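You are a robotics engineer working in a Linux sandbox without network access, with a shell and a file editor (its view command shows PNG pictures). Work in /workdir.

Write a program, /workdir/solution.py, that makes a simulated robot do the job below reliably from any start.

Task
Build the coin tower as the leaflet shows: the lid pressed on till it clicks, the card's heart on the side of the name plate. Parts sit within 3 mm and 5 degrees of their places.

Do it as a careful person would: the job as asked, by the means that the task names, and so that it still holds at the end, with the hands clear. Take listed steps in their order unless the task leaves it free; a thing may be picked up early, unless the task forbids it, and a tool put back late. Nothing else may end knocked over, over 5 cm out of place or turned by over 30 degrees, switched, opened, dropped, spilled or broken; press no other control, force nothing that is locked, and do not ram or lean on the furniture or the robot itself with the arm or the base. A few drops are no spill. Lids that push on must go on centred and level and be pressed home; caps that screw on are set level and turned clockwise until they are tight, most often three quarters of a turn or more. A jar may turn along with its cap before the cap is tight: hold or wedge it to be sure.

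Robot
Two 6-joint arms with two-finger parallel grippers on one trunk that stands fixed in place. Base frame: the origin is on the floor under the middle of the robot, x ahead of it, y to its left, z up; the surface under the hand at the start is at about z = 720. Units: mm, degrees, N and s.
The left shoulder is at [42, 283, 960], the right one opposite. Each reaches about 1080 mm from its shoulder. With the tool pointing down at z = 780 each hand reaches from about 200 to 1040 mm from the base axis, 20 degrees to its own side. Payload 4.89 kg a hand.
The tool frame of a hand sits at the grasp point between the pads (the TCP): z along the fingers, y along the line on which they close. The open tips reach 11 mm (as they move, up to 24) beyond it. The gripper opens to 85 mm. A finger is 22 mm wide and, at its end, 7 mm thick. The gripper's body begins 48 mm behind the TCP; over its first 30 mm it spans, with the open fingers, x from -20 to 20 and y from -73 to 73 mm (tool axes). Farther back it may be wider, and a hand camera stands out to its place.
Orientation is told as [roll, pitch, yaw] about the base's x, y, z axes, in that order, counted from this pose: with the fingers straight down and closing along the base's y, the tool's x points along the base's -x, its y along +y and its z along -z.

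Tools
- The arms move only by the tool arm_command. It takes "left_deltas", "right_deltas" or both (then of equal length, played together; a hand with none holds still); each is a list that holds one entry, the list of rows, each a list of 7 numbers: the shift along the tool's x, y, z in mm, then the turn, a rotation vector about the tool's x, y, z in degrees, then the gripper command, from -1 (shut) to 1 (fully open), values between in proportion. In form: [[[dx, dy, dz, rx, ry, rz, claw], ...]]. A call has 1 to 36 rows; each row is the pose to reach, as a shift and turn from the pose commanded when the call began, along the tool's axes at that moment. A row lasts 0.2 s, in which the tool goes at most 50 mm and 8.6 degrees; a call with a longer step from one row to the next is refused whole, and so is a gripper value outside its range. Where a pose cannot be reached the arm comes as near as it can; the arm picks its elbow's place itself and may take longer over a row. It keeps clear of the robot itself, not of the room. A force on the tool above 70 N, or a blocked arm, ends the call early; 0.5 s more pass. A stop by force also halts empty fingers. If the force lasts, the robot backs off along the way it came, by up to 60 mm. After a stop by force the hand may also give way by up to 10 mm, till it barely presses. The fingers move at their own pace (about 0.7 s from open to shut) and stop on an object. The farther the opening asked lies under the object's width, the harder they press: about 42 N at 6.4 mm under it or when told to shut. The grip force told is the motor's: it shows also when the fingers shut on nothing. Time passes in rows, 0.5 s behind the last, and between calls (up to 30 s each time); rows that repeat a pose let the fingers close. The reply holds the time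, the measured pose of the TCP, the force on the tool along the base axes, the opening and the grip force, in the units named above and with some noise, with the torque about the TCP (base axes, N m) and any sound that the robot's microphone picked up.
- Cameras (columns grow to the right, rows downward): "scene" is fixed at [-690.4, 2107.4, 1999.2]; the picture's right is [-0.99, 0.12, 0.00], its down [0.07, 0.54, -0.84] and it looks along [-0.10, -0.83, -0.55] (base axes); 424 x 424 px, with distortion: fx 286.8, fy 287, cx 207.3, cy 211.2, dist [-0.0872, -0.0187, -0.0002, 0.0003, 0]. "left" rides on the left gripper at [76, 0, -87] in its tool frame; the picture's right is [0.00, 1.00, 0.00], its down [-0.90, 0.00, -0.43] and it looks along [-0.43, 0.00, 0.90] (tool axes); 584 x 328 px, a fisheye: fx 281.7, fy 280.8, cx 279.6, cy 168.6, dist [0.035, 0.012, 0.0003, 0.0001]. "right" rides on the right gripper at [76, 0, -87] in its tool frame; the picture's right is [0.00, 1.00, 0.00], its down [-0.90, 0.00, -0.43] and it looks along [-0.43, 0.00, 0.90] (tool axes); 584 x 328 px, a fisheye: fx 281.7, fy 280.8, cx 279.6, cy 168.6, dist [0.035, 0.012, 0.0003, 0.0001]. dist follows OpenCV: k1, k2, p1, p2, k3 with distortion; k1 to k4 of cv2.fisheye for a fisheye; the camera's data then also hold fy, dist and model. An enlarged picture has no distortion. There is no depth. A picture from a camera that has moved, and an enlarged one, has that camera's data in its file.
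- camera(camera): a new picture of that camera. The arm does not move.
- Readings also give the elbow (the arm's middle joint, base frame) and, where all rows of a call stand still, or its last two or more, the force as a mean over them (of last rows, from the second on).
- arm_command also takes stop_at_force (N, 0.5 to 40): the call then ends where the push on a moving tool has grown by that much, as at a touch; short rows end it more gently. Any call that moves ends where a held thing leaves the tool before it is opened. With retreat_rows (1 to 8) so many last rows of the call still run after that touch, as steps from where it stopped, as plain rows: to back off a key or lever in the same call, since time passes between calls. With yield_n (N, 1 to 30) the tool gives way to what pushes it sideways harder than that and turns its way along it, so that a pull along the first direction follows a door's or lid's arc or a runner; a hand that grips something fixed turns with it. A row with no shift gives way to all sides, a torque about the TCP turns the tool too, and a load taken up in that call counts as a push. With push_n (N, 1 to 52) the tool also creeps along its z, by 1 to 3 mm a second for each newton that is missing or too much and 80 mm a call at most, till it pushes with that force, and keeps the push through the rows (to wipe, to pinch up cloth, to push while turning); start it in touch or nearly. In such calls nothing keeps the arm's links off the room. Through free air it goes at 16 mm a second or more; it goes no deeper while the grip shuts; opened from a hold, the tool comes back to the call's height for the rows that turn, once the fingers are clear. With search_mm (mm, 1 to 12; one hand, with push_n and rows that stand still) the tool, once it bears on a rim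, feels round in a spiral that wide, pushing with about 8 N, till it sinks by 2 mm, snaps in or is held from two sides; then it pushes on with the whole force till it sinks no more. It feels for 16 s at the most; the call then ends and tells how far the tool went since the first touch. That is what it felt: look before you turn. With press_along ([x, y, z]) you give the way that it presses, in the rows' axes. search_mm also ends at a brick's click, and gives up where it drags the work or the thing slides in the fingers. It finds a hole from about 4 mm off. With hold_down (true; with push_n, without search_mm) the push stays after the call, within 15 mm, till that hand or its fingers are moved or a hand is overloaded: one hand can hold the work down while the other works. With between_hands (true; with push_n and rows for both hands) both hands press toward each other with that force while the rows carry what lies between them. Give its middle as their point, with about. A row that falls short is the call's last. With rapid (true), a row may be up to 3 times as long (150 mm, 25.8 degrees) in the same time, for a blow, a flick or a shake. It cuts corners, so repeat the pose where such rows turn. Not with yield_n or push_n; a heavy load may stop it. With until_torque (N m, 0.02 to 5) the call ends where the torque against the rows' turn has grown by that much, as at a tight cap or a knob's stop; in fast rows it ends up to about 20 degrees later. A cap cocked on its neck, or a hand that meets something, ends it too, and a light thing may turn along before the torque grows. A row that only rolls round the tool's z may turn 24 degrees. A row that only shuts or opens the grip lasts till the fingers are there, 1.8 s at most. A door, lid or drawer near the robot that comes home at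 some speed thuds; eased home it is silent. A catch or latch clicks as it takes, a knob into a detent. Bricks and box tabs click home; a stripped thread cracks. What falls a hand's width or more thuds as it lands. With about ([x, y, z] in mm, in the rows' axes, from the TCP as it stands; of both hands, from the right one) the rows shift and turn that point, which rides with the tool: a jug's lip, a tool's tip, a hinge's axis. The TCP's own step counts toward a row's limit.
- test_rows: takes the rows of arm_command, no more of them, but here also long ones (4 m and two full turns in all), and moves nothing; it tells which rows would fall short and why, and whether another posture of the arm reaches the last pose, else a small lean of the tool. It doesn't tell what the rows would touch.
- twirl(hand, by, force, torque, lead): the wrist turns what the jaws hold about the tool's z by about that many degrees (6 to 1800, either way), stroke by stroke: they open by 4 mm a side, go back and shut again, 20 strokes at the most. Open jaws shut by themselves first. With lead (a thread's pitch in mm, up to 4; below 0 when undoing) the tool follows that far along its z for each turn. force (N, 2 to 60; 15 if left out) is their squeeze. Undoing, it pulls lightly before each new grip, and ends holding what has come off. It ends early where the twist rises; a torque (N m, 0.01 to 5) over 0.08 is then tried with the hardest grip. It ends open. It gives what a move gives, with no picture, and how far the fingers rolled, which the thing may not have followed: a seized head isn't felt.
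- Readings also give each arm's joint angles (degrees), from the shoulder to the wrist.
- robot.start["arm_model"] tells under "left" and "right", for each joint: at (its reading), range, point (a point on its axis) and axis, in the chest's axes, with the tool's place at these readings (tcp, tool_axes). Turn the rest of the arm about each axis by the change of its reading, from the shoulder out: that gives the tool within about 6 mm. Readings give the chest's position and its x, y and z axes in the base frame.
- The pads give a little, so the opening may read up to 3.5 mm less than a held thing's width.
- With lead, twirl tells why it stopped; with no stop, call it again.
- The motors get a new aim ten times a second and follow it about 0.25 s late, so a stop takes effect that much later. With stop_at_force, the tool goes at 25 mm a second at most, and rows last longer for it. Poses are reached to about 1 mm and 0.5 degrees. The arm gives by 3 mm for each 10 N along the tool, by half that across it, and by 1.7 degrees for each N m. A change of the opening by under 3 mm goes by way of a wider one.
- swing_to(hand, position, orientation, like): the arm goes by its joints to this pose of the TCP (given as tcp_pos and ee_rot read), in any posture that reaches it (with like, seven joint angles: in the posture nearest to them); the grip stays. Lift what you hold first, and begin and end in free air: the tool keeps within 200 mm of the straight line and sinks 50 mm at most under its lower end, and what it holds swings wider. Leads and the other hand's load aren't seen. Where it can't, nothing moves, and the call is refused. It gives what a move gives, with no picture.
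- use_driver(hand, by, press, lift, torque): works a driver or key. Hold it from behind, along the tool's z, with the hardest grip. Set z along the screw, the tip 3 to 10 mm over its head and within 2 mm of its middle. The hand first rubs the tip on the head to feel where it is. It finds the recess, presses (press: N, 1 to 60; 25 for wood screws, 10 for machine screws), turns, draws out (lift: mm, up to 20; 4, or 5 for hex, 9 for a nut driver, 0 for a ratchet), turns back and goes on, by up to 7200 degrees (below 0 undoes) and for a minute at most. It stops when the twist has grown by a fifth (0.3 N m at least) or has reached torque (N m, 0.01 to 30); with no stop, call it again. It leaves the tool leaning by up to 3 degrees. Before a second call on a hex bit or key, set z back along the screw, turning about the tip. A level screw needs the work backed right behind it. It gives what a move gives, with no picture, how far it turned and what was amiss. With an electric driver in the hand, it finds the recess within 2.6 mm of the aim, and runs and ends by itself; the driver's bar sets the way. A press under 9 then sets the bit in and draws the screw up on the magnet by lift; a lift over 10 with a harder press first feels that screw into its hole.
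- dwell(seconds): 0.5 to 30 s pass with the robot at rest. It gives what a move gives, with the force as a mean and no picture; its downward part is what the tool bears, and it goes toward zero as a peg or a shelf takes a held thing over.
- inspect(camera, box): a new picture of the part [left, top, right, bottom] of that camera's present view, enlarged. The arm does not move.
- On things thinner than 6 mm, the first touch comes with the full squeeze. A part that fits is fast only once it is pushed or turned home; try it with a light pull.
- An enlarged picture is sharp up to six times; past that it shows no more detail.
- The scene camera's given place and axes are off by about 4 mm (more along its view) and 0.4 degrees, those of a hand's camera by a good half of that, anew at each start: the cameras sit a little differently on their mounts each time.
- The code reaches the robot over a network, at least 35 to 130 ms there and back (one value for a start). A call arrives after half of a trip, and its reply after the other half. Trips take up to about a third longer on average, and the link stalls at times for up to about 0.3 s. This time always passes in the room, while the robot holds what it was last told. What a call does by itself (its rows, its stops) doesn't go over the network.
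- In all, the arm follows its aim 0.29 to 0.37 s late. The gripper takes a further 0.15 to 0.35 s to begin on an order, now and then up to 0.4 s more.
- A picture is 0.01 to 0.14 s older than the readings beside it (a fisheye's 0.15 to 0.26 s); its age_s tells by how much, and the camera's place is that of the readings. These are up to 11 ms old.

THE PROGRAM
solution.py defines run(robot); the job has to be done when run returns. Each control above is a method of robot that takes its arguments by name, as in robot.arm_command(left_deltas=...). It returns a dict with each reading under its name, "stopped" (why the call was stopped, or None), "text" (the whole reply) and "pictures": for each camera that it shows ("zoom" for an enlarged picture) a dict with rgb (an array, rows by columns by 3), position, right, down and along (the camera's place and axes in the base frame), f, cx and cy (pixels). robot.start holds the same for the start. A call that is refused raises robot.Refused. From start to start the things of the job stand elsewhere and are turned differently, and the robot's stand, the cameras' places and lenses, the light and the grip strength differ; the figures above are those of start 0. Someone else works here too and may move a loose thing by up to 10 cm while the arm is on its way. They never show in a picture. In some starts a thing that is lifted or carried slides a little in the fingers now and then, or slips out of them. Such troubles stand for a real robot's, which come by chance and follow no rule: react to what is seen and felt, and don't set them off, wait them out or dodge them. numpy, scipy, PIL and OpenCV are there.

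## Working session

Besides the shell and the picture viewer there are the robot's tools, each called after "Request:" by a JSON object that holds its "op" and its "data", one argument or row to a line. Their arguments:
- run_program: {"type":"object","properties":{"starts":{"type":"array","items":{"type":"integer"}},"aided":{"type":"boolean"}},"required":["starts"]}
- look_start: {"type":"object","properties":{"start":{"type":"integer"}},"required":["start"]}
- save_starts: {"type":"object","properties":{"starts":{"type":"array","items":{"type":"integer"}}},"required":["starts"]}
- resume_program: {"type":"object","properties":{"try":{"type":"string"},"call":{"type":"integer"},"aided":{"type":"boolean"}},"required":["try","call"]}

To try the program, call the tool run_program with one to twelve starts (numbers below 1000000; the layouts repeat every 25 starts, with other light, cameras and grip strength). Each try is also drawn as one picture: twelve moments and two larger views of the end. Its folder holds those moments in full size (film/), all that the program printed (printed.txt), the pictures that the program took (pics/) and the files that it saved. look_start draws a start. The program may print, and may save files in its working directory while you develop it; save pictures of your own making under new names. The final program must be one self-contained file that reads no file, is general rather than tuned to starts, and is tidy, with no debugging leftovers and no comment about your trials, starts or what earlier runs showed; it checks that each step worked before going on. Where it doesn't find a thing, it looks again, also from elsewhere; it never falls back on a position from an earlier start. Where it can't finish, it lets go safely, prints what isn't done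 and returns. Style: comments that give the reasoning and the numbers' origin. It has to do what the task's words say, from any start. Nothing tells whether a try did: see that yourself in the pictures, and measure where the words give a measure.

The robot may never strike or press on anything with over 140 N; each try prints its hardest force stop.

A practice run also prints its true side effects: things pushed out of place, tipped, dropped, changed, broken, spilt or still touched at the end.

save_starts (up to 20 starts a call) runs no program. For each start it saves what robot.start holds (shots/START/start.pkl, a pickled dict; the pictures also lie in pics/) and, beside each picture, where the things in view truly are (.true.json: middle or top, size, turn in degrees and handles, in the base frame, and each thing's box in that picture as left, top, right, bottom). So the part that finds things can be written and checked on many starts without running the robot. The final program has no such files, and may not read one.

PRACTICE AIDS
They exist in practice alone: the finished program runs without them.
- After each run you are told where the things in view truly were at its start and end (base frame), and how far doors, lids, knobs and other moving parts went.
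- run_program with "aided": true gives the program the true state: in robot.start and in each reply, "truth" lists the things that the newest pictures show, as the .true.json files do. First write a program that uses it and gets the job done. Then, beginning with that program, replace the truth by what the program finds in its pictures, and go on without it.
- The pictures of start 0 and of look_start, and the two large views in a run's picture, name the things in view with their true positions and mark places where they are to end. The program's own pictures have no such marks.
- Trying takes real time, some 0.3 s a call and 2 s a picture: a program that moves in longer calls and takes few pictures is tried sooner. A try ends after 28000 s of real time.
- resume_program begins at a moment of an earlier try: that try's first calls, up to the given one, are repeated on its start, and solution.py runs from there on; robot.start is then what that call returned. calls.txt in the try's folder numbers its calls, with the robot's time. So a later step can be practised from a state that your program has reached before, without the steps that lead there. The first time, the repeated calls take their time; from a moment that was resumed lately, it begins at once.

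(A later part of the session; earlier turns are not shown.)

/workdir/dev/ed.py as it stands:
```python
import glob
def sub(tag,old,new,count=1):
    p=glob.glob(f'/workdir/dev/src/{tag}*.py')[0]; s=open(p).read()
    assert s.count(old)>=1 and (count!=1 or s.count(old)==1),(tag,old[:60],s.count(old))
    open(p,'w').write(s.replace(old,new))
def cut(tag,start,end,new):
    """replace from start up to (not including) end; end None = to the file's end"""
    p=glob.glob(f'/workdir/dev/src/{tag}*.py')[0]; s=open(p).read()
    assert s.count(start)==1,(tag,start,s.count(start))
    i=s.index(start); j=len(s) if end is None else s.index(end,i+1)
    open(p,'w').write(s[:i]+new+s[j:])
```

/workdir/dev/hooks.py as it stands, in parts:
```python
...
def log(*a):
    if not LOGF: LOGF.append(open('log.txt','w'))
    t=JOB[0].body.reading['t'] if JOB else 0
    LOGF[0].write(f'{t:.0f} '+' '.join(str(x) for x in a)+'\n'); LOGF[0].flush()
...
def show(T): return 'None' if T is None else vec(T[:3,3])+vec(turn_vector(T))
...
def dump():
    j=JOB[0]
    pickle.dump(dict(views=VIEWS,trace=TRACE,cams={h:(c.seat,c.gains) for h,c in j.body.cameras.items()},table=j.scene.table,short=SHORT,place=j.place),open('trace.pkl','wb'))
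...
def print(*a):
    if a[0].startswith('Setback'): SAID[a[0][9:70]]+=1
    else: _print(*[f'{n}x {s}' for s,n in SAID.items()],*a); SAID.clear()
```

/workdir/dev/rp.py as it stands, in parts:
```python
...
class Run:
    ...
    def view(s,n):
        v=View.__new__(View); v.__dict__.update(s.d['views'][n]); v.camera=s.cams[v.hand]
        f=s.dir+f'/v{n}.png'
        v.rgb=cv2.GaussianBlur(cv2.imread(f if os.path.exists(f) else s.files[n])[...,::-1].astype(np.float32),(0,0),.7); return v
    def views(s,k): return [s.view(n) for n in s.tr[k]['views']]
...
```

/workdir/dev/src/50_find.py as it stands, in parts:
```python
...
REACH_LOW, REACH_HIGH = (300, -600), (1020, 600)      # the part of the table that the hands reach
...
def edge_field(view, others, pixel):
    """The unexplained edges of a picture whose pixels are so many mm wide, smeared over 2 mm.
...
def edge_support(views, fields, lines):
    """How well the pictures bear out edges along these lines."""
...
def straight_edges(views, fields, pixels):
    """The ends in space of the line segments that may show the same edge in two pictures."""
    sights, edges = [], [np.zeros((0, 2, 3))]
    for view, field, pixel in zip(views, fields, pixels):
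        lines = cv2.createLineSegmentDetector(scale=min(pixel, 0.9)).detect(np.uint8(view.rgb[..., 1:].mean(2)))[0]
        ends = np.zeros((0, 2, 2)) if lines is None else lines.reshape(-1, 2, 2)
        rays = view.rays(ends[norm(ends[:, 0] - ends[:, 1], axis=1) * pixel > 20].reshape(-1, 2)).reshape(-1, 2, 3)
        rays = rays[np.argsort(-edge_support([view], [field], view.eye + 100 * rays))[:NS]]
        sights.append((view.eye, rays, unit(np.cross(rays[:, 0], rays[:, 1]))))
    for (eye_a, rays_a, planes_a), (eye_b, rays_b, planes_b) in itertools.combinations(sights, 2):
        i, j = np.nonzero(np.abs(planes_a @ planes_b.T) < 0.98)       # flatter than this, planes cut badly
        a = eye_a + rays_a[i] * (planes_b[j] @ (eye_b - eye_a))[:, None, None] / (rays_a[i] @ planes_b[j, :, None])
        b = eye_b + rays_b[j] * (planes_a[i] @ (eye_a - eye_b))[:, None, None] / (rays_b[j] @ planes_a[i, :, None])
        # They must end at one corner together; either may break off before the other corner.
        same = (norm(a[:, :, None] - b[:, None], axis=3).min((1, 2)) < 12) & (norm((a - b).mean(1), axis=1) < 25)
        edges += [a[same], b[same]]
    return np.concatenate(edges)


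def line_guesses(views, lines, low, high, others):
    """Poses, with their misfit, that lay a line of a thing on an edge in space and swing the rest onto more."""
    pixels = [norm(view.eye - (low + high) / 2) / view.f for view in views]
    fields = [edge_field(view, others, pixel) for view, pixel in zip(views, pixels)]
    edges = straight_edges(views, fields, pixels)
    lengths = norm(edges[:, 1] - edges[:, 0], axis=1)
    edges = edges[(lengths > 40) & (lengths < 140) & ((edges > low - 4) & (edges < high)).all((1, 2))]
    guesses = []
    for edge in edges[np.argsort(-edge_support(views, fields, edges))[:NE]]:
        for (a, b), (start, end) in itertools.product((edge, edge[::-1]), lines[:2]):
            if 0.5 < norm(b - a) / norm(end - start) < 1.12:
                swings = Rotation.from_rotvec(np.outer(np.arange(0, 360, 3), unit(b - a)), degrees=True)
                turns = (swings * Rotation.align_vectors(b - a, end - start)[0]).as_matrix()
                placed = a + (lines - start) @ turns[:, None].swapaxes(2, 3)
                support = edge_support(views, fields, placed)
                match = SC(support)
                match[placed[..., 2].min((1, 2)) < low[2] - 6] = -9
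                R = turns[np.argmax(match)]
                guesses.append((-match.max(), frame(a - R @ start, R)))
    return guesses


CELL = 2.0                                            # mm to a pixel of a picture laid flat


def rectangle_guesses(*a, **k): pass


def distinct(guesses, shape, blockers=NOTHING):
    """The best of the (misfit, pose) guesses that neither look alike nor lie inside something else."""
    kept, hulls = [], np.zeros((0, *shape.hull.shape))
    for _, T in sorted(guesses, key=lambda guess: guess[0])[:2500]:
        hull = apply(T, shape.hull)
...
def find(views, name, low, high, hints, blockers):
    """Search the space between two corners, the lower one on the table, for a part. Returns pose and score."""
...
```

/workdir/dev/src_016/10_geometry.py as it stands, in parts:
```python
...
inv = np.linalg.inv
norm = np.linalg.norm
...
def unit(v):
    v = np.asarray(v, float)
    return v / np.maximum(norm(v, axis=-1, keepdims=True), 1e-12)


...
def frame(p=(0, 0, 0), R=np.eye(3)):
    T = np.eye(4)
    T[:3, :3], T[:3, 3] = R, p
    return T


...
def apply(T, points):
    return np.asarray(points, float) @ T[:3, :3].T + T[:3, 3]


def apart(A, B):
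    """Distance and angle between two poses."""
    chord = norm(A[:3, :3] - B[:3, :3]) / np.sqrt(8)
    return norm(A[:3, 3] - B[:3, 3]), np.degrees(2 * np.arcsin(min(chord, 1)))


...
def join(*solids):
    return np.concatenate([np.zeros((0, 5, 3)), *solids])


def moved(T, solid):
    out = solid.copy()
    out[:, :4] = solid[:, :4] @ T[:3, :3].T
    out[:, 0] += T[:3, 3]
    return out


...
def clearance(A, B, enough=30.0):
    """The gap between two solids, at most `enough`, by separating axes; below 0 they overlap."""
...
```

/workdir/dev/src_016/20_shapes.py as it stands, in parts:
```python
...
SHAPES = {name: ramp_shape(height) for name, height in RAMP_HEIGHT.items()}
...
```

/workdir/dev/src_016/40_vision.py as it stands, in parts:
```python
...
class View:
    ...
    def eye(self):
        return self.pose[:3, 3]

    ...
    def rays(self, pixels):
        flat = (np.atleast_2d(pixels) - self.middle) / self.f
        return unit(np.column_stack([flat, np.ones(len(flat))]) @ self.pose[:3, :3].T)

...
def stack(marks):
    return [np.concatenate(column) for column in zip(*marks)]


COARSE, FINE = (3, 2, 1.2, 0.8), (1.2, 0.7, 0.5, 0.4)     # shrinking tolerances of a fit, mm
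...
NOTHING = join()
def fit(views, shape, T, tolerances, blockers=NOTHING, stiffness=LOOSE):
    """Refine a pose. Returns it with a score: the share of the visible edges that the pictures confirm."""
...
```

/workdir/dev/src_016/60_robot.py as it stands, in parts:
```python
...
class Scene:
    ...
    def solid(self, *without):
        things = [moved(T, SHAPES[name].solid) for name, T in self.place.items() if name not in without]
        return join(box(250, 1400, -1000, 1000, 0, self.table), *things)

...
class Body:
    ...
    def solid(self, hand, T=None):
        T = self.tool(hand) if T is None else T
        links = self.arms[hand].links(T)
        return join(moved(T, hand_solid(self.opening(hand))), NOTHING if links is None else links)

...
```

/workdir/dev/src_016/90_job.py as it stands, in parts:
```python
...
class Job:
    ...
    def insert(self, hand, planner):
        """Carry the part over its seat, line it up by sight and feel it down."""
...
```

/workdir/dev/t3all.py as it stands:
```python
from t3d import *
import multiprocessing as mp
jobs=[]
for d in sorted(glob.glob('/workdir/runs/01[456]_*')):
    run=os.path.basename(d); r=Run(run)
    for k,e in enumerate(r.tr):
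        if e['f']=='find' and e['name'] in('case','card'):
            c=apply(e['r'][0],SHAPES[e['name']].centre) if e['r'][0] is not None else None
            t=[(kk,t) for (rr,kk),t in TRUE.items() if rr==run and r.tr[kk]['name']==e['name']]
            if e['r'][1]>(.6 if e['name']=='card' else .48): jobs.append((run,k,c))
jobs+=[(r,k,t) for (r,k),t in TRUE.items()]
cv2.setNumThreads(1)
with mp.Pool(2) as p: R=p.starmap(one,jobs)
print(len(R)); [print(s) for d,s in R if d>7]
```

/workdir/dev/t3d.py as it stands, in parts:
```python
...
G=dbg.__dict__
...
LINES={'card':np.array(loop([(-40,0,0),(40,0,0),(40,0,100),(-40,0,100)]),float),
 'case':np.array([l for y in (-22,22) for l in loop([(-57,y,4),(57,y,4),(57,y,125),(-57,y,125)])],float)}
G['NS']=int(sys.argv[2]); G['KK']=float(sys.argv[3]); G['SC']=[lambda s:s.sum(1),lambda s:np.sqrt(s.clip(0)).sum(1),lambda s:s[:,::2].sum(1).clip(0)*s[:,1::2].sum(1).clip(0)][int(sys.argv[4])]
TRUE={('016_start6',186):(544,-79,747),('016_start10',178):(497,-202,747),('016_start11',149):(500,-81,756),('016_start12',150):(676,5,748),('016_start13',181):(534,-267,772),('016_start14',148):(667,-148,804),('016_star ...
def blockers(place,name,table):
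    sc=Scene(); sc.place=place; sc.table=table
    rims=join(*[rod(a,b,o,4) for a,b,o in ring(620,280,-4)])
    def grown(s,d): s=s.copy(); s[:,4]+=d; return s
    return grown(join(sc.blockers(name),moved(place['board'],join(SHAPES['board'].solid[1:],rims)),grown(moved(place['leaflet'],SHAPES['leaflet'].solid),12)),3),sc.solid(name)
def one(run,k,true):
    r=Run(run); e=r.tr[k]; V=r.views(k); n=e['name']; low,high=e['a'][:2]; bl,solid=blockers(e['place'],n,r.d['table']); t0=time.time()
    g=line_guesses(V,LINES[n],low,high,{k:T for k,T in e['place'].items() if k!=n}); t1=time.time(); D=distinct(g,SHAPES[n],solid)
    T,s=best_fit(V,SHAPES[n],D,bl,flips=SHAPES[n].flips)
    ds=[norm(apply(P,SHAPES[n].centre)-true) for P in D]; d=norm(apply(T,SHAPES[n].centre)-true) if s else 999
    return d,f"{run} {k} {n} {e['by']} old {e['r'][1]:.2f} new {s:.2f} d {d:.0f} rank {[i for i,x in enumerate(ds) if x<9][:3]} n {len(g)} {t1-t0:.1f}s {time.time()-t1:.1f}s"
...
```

View /tmp/o.png

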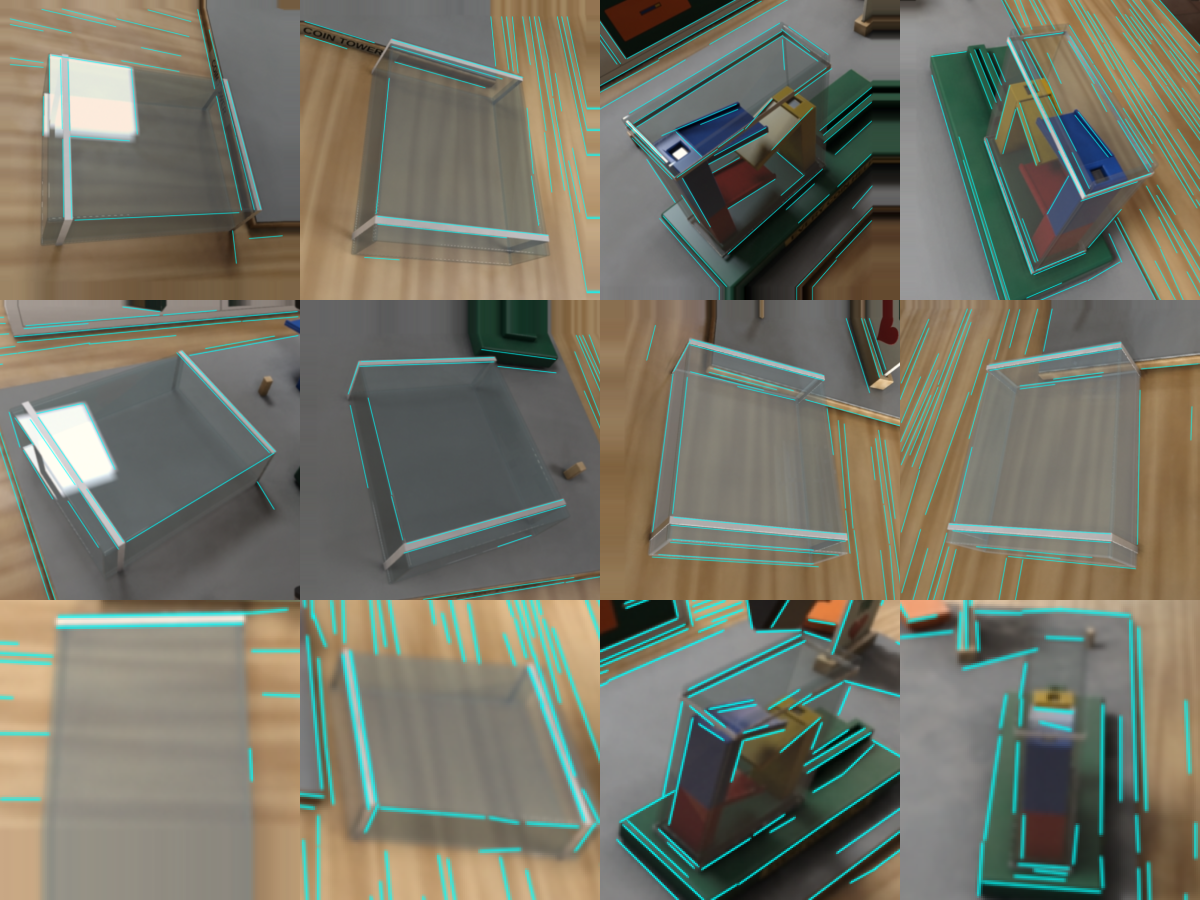

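```bash
cd /workdir && cat > /tmp/e.py <<'EOF'
import sys; sys.path.insert(0,'/workdir/dev')
from ed import *
cut('50','        sights.append((view.eye, rays, unit','def line_guesses(','''        # Each end lies in the segment's plane of sight and, less surely, in the plane across it.
        plane = unit(np.cross(rays, rays[:, ::-1]))
        normals = np.stack([plane, WW * np.cross(plane, rays)], 2)
        sights.append(np.concatenate([normals, normals @ view.eye[:, None]], 3))
    for (first, second), way in itertools.product(itertools.combinations(sights, 2), (1, -1)):
        rows = np.concatenate(np.broadcast_arrays(first[:, None], second[:, ::way]), 3).reshape(-1, 2, 4, 4)
        normals, offsets = rows[..., :3], rows[..., 3:]
        across = normals.swapaxes(2, 3)
        ends = np.linalg.solve(across @ normals + 1e-12 * np.eye(3), across @ offsets)
        misses = norm(normals @ ends - offsets, axis=(2, 3)) / WW
        # They must end together at one corner; either may break off before the other corner.
        edges.append(ends[(misses.min(1) < 5) & (misses.max(1) < 25), ..., 0])
    return np.concatenate(edges)


''')
EOF
python3 /tmp/e.py; python3 - <<'EOF'
p='/workdir/dev/t3d.py'; s=open(p).read()
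s=s.replace("G['NS']=","G['WW']=.15; G['NS']=")
a=s.index("    return grown(join"); b=s.index("def one(")
s=s[:a]+"    return join(sc.blockers(name),moved(place['board'],join(SHAPES['board'].solid[1:],grown(rims,3))),grown(moved(place['leaflet'],SHAPES['leaflet'].solid),12)),sc.solid(name)\n"+s[b:]
open(p,'w').write(s)
EOF
OMP_NUM_THREADS=1 python3 dev/t3all.py 200 80 8 2
```

```text
139
014_start1 7 card search old 0.74 new 0.65 d 13 rank [] n 200 0.7s 0.8s
014_start3 5 case search old 0.56 new 0.45 d 626 rank [] n 260 0.9s 1.1s
014_start3 62 case locate old 0.72 new 0.34 d 119 rank [] n 80 0.2s 0.7s
014_start4 7 card search old 0.76 new 0.69 d 260 rank [] n 230 0.6s 0.6s
014_start4 54 case locate old 0.80 new 0.36 d 11 rank [] n 74 0.2s 1.1s
014_start8 56 case locate old 0.54 new 0.33 d 62 rank [] n 80 0.2s 0.8s
015_start0 5 case search old 0.58 new 0.35 d 425 rank [] n 220 0.9s 1.2s
015_start0 7 card search old 0.63 new 0.48 d 674 rank [] n 198 0.6s 0.7s
015_start18 7 card search old 0.69 new 0.57 d 13 rank [] n 210 0.6s 0.8s
015_start18 101 card search old 0.63 new 0.66 d 160 rank [] n 210 0.6s 0.7s
015_start23 7 card search old 0.61 new 0.43 d 19 rank [] n 486 1.0s 0.7s
015_start23 54 case locate old 0.49 new 0.45 d 111 rank [] n 78 0.2s 0.7s
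015_start7 72 case locate old 0.62 new 0.42 d 121 rank [] n 88 0.3s 0.7s
015_start9 7 card search old 0.66 new 0.52 d 15 rank [] n 190 0.6s 0.7s
015_start9 71 case locate old 0.62 new 0.32 d 94 rank [] n 16 0.1s 0.6s
016_start10 5 case search old 0.55 new 0.41 d 610 rank [] n 156 0.7s 1.1s
016_start10 7 card search old 0.73 new 0.69 d 335 rank [] n 110 0.4s 0.7s
016_start10 170 card locate old 0.68 new 0.63 d 10 rank [] n 136 0.3s 0.6s
016_start10 188 card locate old 0.68 new 0.64 d 56 rank [] n 30 0.2s 0.4s
016_start10 194 card locate old 0.61 new 0.51 d 142 rank [] n 50 0.2s 0.4s
016_start10 202 card locate old 0.62 new 0.47 d 88 rank [] n 22 0.2s 0.4s
016_start11 5 case search old 0.51 new 0.45 d 589 rank [] n 194 0.9s 1.0s
016_start11 7 card search old 0.69 new 0.57 d 321 rank [] n 136 0.5s 0.7s
016_start11 140 case search old 0.67 new 0.38 d 598 rank [] n 246 1.1s 1.3s
016_start12 5 case search old 0.63 new 0.42 d 565 rank [] n 252 1.0s 0.9s
016_start12 7 card search old 0.68 new 0.58 d 15 rank [] n 240 0.7s 0.7s
016_start12 116 case search old 0.58 new 0.40 d 570 rank [] n 194 0.8s 1.4s
016_start13 7 card search old 0.63 new 0.62 d 13 rank [] n 130 0.5s 0.7s
016_start13 124 case search old 0.66 new 0.40 d 471 rank [] n 96 0.6s 1.1s
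016_start13 134 case search old 0.65 new 0.42 d 243 rank [] n 148 0.7s 1.0s
016_start14 7 card search old 0.64 new 0.45 d 237 rank [] n 284 0.7s 0.7s
016_start14 99 case search old 0.56 new 0.36 d 150 rank [] n 196 0.8s 1.2s
016_start14 135 card locate old 0.84 new 0.67 d 14 rank [1, 20] n 138 0.3s 0.5s
016_start14 142 card locate old 0.85 new 0.75 d 14 rank [20] n 188 0.3s 0.7s
016_start14 161 card locate old 0.62 new 0.36 d 161 rank [] n 38 0.2s 0.5s
016_start14 166 card locate old 0.62 new 0.62 d 141 rank [] n 68 0.2s 0.4s
016_start17 7 card search old 0.68 new 0.54 d 15 rank [] n 248 0.6s 0.8s
016_start17 124 case search old 0.52 new 0.36 d 540 rank [] n 148 0.6s 1.0s
016_start17 125 case locate old 0.68 new 0.40 d 19 rank [] n 48 0.2s 0.7s
016_start17 145 case locate old 0.69 new 0.48 d 90 rank [18] n 84 0.2s 0.6s
016_start5 5 case search old 0.58 new 0.33 d 263 rank [] n 326 1.1s 1.2s
016_start5 106 case search old 0.57 new 0.30 d 304 rank [] n 238 0.8s 1.3s
016_start5 107 case locate old 0.54 new 0.32 d 74 rank [] n 40 0.2s 0.6s
016_start5 115 case search old 0.57 new 0.31 d 667 rank [] n 136 0.6s 0.8s
016_start6 7 card search old 0.68 new 0.51 d 11 rank [] n 196 0.5s 0.7s
016_start6 123 case search old 0.60 new 0.43 d 410 rank [] n 306 1.0s 1.2s
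016_start6 124 case locate old 0.76 new 0.44 d 77 rank [] n 240 0.5s 0.7s
016_start6 165 card locate old 0.76 new 0.79 d 18 rank [] n 98 0.2s 0.4s
016_start14 134 case search old 0.40 new 0.36 d 253 rank [] n 376 1.4s 1.8s
```

```bash
cd /workdir && cat > /tmp/b.py <<'EOF'
import sys; sys.path.insert(0,'/workdir/dev'); sys.argv=['',150,80,8,2]
from t3d import *
for run,k in [('014_start4',54),('014_start3',62),('016_start17',125),('015_start9',71),('016_start12',5),('016_start11',140),('014_start4',7),('016_start10',7),('016_start12',7)]:
    r=Run(run); e=r.tr[k]; views=r.views(k); n=e['name']; low,high=e['a'][:2]; others={k:T for k,T in e['place'].items() if k!=n}
    pixels = [norm(view.eye - (low + high) / 2) / view.f for view in views]
    fields = [edge_field(view, others,pixel) for view, pixel in zip(views, pixels)]
    T=e['r'][0]; L=apply(T,LINES[n]); s=edge_support(views,fields,L)
    g=sorted(line_guesses(views,LINES[n],low,high,others),key=lambda g:g[0]); c=apply(T,SHAPES[n].centre); d=[norm(apply(P,SHAPES[n].centre)-c) for _,P in g]
    E=apply(inv(T),straight_edges(views,fields,pixels)); ok=(np.abs(E-SHAPES[n].centre)<np.ptp(SHAPES[n].hull,axis=0)/2+8).all((1,2))&(norm(E[:,0]-E[:,1],axis=1)>40)
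    print(run,k,show(T),'true',s,G['SC'](s[None]),'best %.1f'%-g[0][0],'nearest',np.argmin(d),round(min(d)),'%.1f'%-g[np.argmin(d)][0],show(inv(T)@g[np.argmin(d)][1])); print('   ',E[ok].reshape(-1,6).round().astype(int).tolist()[:8])
EOF
python3 /tmp/b.py
```

```text
014_start4 54 [636.6 313.  741.9] [-90.2   0.    1.4] true [0.58 0.73 0.94 0.8  0.12 0.42 0.28 0.4 ] [4.5] best 5.0 nearest 0 3 5.0 [-0.3 -1.  -2.4] [-2.7  0.6  0.6]
    [[-44, 15, -6, 50, 1, 2], [-57, -23, 3, 56, -22, 2]]
014_start3 62 [728.7 382.1 731.9] [ -0.   -0.1 -52.9] true [0.59 0.14 0.82 0.54 0.28 0.35 0.88 0.57] [4.1] best 2.3 nearest 55 23 0.6 [-33.1   6.  122.9] [-163.6   20.2  169.8]
    [[-58, -21, 7, -58, 21, 7], [-58, -19, 127, -58, 21, 127], [-39, 0, 93, -57, 18, 125], [-58, 22, 0, -58, -18, -1], [55, 29, 108, 60, 8, 72], [46, -20, 124, -57, -22, 128], [-58, -23, 125, 46, -22, 122], [-50, -16, 126, -22, 15, 78]]
016_start17 125 [ 703.8 -184.9  737.6] [  0.6  -0.1 -84.2] true [0.77 0.77 0.74 0.5  0.27 0.29 0.73 0.3 ] [4.67] best 2.4 nearest 1 17 1.6 [  0.2  -1.6 128.9] [-164.6    2.4    2.1]
    [[-2, -22, -5, -53, -22, -5], [-59, 23, 126, -59, -18, 127], [-57, -25, -6, -57, 21, -7], [-52, -22, 1, -3, -22, 1], [-57, 22, 128, -57, -19, 128], [-53, -21, 5, -31, -22, 59]]
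015_start9 71 [548.3 271.1 741.3] [  89.9   -0.1 -169.2] true [0.1  0.62 0.11 0.06 1.01 0.62 1.19 0.9 ] [5.34] best 2.8 nearest 0 20 2.8 [ 1.6 45.1  6.3] [21.6 -0.2 -0.4]
    [[46, 23, 2, -56, 24, 2], [47, 26, 5, -53, 27, 5]]
016_start12 5 [734.  353.6 732.6] [  -0.3   -0.1 -147.1] true [0.81 0.63 0.99 0.61 0.6  0.75 0.73 0.01] [6.25] best 9.1 nearest 100 6 3.0 [ -4.1  -0.1 130.6] [178.2  -0.1  -3.6]
    [[-41, -21, -3, 50, -22, 1], [-42, -23, 98, -50, -21, 39], [55, 21, 38, 55, 19, 118], [-40, -22, 5, 53, -23, 9], [54, 18, 126, 54, 16, 60]]
016_start11 140 [595.5 279.8 732.2] [  0.2  -0.3 -85.1] true [0.34 0.62 1.03 0.75 0.5  0.67 1.   0.79] [8.11] best 5.2 nearest 28 10 2.6 [11.9  3.3 -6.7] [  1.4   6.8 172.2]
    [[-54, 21, 131, -3, 23, 127], [-56, 22, 42, -56, 22, 121], [27, 18, 52, -5, -8, 102]]
014_start4 7 [ 750.7 -245.6  731.8] [  0.2  -0.2 -84. ] true [0.43 0.9  2.14 0.68] [4.04] best 8.8 nearest 45 2 3.0 [ 0.6  2.7 98.6] [177.2  -0.2  -0.3]
    [[-46, -3, 97, -48, -4, 30], [-29, -3, 97, 22, -2, 94], [38, 2, 100, -38, 3, 98], [33, 3, 47, 38, -1, 90], [38, 2, 100, -38, 3, 99], [39, 3, 92, -2, 6, 80], [-28, 0, 94, 12, -6, 101], [38, 3, 99, -39, 3, 99]]
016_start10 7 [ 649.4 -295.6  731.8] [ -0.5  -0.1 -83.8] true [0.29 0.6  1.79 0.8 ] [2.9] best 4.0 nearest 12 2 2.3 [ -1.    2.  100.1] [179.7   0.2 179.6]
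    [[39, 2, 100, -38, 2, 100]]
016_start12 7 [ 699.3 -147.8  733.8] [ -0.   -0.3 -83.9] true [0.5  1.39 2.49 0.7 ] [6.26] best 6.4 nearest 3 3 5.7 [ 0.3  2.  98.4] [179.9   0.1   0.8]
    [[-27, 7, 82, 20, -6, 101], [-40, 0, 95, 28, 0, 91], [38, 4, 97, -32, 7, 91], [37, -1, 98, 36, -1, 34], [40, 2, 17, 40, 3, 98], [37, 4, 92, 37, 4, 12], [40, -2, 38, 40, -2, 105]]
```

```bash
cd /workdir && cat > /tmp/e.py <<'EOF'
import sys; sys.path.insert(0,'/workdir/dev')
from ed import *
cut('50','def line_guesses(','CELL = ','''def line_guesses(views, lines, low, high, others):
    """Poses, with their misfit, that lay a line of a thing on an edge in space and swing the rest onto more."""
    pixels = [norm(view.eye - (low + high) / 2) / view.f for view in views]
    fields = [edge_field(view, others, pixel) for view, pixel in zip(views, pixels)]
    edges = straight_edges(views, fields, pixels)
    lengths = norm(edges[:, 1] - edges[:, 0], axis=1)
    edges = edges[(lengths > 35) & (lengths < 140) & ((edges > low - 4) & (edges < high)).all((1, 2))]
    middle = lines.mean((0, 1))
    lines = lines - middle

    def best(middles, turns):
        placed = middles[:, None, None] + lines @ turns.as_matrix()[:, None].swapaxes(2, 3)
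        support = edge_support(views, fields, placed)
        match = SC(support) * (placed[..., 2].min((1, 2)) > low[2] - 4)
        return match.max(), middles[np.argmax(match)], turns[np.argmax(match)]

    found = []
    for edge in edges[np.argsort(-edge_support(views, fields, edges))[:NE]]:
        for (a, b), (start, end) in itertools.product((edge, edge[::-1]), lines[[0,1,-1] if len(lines)>4 else [0,1]]):
            if 0.6 < norm(b - a) / norm(end - start) < 1.12:
                swings = Rotation.from_rotvec(np.outer(np.arange(0, 360, 4), unit(b - a)), degrees=True)
                turns = swings * Rotation.align_vectors(b - a, end - start)[0]
                found.append(best(a - turns.apply(start), turns))
    rng = np.random.default_rng(0)
    for mm, kept in ST:
        shakes = np.vstack([np.zeros(6), rng.normal(0, mm, (100, 6)) * (rng.random((100,6))<SP)])
        found = [best(centre + shakes[:, :3], Rotation.from_rotvec(shakes[:, 3:], degrees=True) * R)
                 for _, centre, R in sorted(found, key=lambda guess: -guess[0])[:kept]]
    return [(-match, frame(centre, R.as_matrix()) @ frame(-middle)) for match, centre, R in found]


''')
EOF
python3 /tmp/e.py; python3 - <<'EOF'
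p='/workdir/dev/t3d.py'; s=open(p).read()
s=s.replace("G['NS']=","G['SP']=.6; G['ST']=[(6,200),(4,200),(4,120),(3,120),(2,80),(1,80)]; G['NS']=")
s=s.replace("(-57,y,125)])]","(-57,y,125)])]+[((x,-22,z),(x,22,z)) for z in (4,125) for x in (-57,57)]")
s=s.replace("lambda s:s[:,::2].sum(1).clip(0)*s[:,1::2].sum(1).clip(0)]","lambda s:s[:,:8:2].sum(1).clip(0)*(s[:,1:8:2].sum(1)+s[:,8:].sum(1)).clip(0),lambda s:np.exp(np.log(s.clip(0)+.1).mean(1))]")
s=s.replace("D=distinct(g,SHAPES[n],solid)","D=distinct(g,SHAPES[n])")
open(p,'w').write(s)
EOF
OMP_NUM_THREADS=1 python3 dev/t3all.py 200 80 8 3
```

```text
139
014_start1 7 card search old 0.74 new 0.57 d 567 rank [] n 80 1.5s 0.7s
014_start15 5 case search old 0.66 new 0.35 d 465 rank [] n 80 3.5s 1.2s
014_start15 7 card search old 0.65 new 0.43 d 352 rank [] n 80 1.2s 0.7s
015_start0 7 card search old 0.63 new 0.39 d 540 rank [] n 80 1.7s 0.8s
015_start18 101 card search old 0.63 new 0.48 d 60 rank [] n 80 1.4s 0.7s
015_start23 7 card search old 0.61 new 0.39 d 410 rank [] n 80 1.8s 0.7s
015_start9 7 card search old 0.66 new 0.52 d 250 rank [] n 80 1.3s 0.6s
016_start10 188 card locate old 0.68 new 0.55 d 10 rank [] n 10 0.2s 0.3s
016_start10 194 card locate old 0.61 new 0.40 d 118 rank [] n 38 0.3s 0.5s
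016_start10 202 card locate old 0.62 new 0.34 d 120 rank [] n 6 0.2s 0.2s
016_start11 7 card search old 0.69 new 0.49 d 279 rank [] n 80 1.2s 0.6s
016_start13 134 case search old 0.65 new 0.43 d 199 rank [] n 80 2.7s 0.9s
016_start14 7 card search old 0.64 new 0.45 d 237 rank [] n 80 1.6s 0.8s
016_start14 161 card locate old 0.62 new 0.29 d 151 rank [] n 10 0.2s 0.4s
016_start14 166 card locate old 0.62 new 0.45 d 120 rank [] n 48 0.4s 0.5s
016_start5 5 case search old 0.58 new 0.28 d 284 rank [] n 80 4.0s 1.3s
016_start5 7 card search old 0.62 new 0.43 d 37 rank [] n 80 1.6s 0.8s
016_start6 7 card search old 0.68 new 0.48 d 253 rank [] n 80 1.6s 0.7s
016_start6 123 case search old 0.60 new 0.38 d 503 rank [] n 80 3.9s 1.4s
016_start6 165 card locate old 0.76 new 0.56 d 30 rank [] n 80 0.6s 0.4s
016_start11 149 card search old 0.43 new 0.55 d 181 rank [] n 80 1.5s 0.6s
```

```bash
cd /workdir && cat > dev/t3sc.py <<'EOF'
from t3d import *
import multiprocessing as mp
jobs=[]
for d in sorted(glob.glob('/workdir/runs/01[456]_*')):
    run=os.path.basename(d); r=Run(run)
    for k,e in enumerate(r.tr):
        if e['f']=='find' and e['name'] in('case','card') and (run,k) not in [('016_start10',188),('016_start10',194),('016_start10',202),('016_start14',161),('016_start14',166)]:
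            if e['r'][1]>(.6 if e['name']=='card' else .48): jobs.append((run,k,apply(e['r'][0],SHAPES[e['name']].centre)))
jobs+=[(r,k,t) for (r,k),t in TRUE.items()]
def f(run,k,true):
    r=Run(run); e=r.tr[k]; V=r.views(k); n=e['name']; low,high=e['a'][:2]; bl,solid=blockers(e['place'],n,r.d['table'])
    g=line_guesses(V,LINES[n],low,high,{k:T for k,T in e['place'].items() if k!=n}); 
    out=[]
    for T in distinct(g,SHAPES[n]):
        m=-[m for m,P in g if P is T][0]; P,s=fit(V,SHAPES[n],T,COARSE+FINE,bl); out.append((m,s,norm(apply(P,SHAPES[n].centre)-true),clearance(moved(P,SHAPES[n].solid),solid)))
    return run,k,n,e['by'],np.array(out).reshape(-1,4)
cv2.setNumThreads(1)
with mp.Pool(2) as p: R=p.starmap(f,jobs)
pickle.dump(R,open('/tmp/R.pkl','wb'))
for n in('case','card'):
  for by in('search','locate'):
    t=np.array([o[o[:,2]<7][np.argmax(o[o[:,2]<7][:,1])] for _,_,nn,b,o in R if (nn,b)==(n,by) and (o[:,2]<7).any()])
    fa=np.array([o[o[:,2]>70][np.argmax(o[o[:,2]>70][:,1])] for _,_,nn,b,o in R if (nn,b)==(n,by) and (o[:,2]>70).any()])
    q=lambda a,ps:np.percentile(a,ps)
    print(n,by,'true sc',q(t[:,0],[0,10,50]),'fit',q(t[:,1],[0,10,50]),'gap',q(t[:,3],[0,10,90,100]),'| false sc',q(fa[:,0],[50,90,100]),'fit',q(fa[:,1],[50,90,100]),'gap',q(fa[:,3],[10,25,50,75,90]))
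EOF
OMP_NUM_THREADS=1 python3 dev/t3sc.py 200 80 8 3
cat > /tmp/c.py <<'EOF'
import sys; sys.path.insert(0,'/workdir/dev')
from rp import *
for d in sorted(glob.glob('/workdir/runs/01[456]_*')):
    r=Run(os.path.basename(d)); B=[e['place']['base'] for e in r.tr if 'base' in e['place']][0]
    for c in r.cams.values(): c.seat=np.eye(4); c.gains=np.ones(3,np.float32)
    V=[r.view(n) for n in range(4)]
    T,s=find(V,'base',np.array([*REACH_LOW,720]),np.array([*REACH_HIGH,930]),[],NOTHING)
    print(d[-11:],f'{s:.2f}',np.round(apart(T,B),1) if s else None,end='; ')
EOF
python3 /tmp/c.py
```

```text
case search true sc [0.47 0.56 0.77] fit [0.49 0.51 0.61] gap [-9.68 -5.64  0.61  1.27] | false sc [0.49 0.71 0.82] fit [0.34 0.42 0.46] gap [-18.15  -8.93  -1.1    7.4   25.56]
case locate true sc [0.33 0.47 0.64] fit [0.35 0.58 0.68] gap [-9.06 -5.77  0.49  0.73] | false sc [0.31 0.37 0.39] fit [0.3  0.4  0.49] gap [-8.75 -5.51  8.81 30.   30.  ]
card search true sc [0.93 1.13 1.41] fit [0.55 0.66 0.71] gap [-11.04 -10.57   0.98   1.13] | false sc [1.21 1.59 1.97] fit [0.48 0.6  0.69] gap [ 1.45  9.18 26.24 30.   30.  ]
card locate true sc [0.56 0.68 0.79] fit [0.65 0.8  0.88] gap [-10.95 -10.59  -0.57   0.57] | false sc [0.35 0.5  0.54] fit [0.46 0.55 0.56] gap [-8.13 -1.68 13.63 27.56 30.  ]
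/014_start1 0.59 [3.7 0.7]; 014_start15 0.52 [ 32.6 175.4]; /014_start2 0.52 [ 44.3 179.1]; /014_start3 0.60 [4.7 1.2]; /014_start4 0.63 [ 32.1 178.2]; /014_start8 0.56 [ 33.3 176. ]; /015_start0 0.56 [ 34.7 179.9]; 015_start16 0.49 [4.9 1.3]; 015_start18 0.57 [ 43.2 175.9]; 015_start23 0.50 [5.  1.7]; /015_start7 0.43 [3.1 1. ]; /015_start9 0.57 [ 33.  178.8]; 016_start10 0.59 [ 16.3 169.5]; 016_start11 0.60 [ 31.4 179.6]; 016_start12 0.52 [ 33.6 178.3]; 016_start13 0.65 [ 28.5 178.9]; 016_start14 0.54 [4.5 0.7]; 016_start17 0.45 [5.4 0.7]; /016_start5 0.46 [ 26.3 179.8]; /016_start6 0.65 [ 30.5 179.6]; 
```

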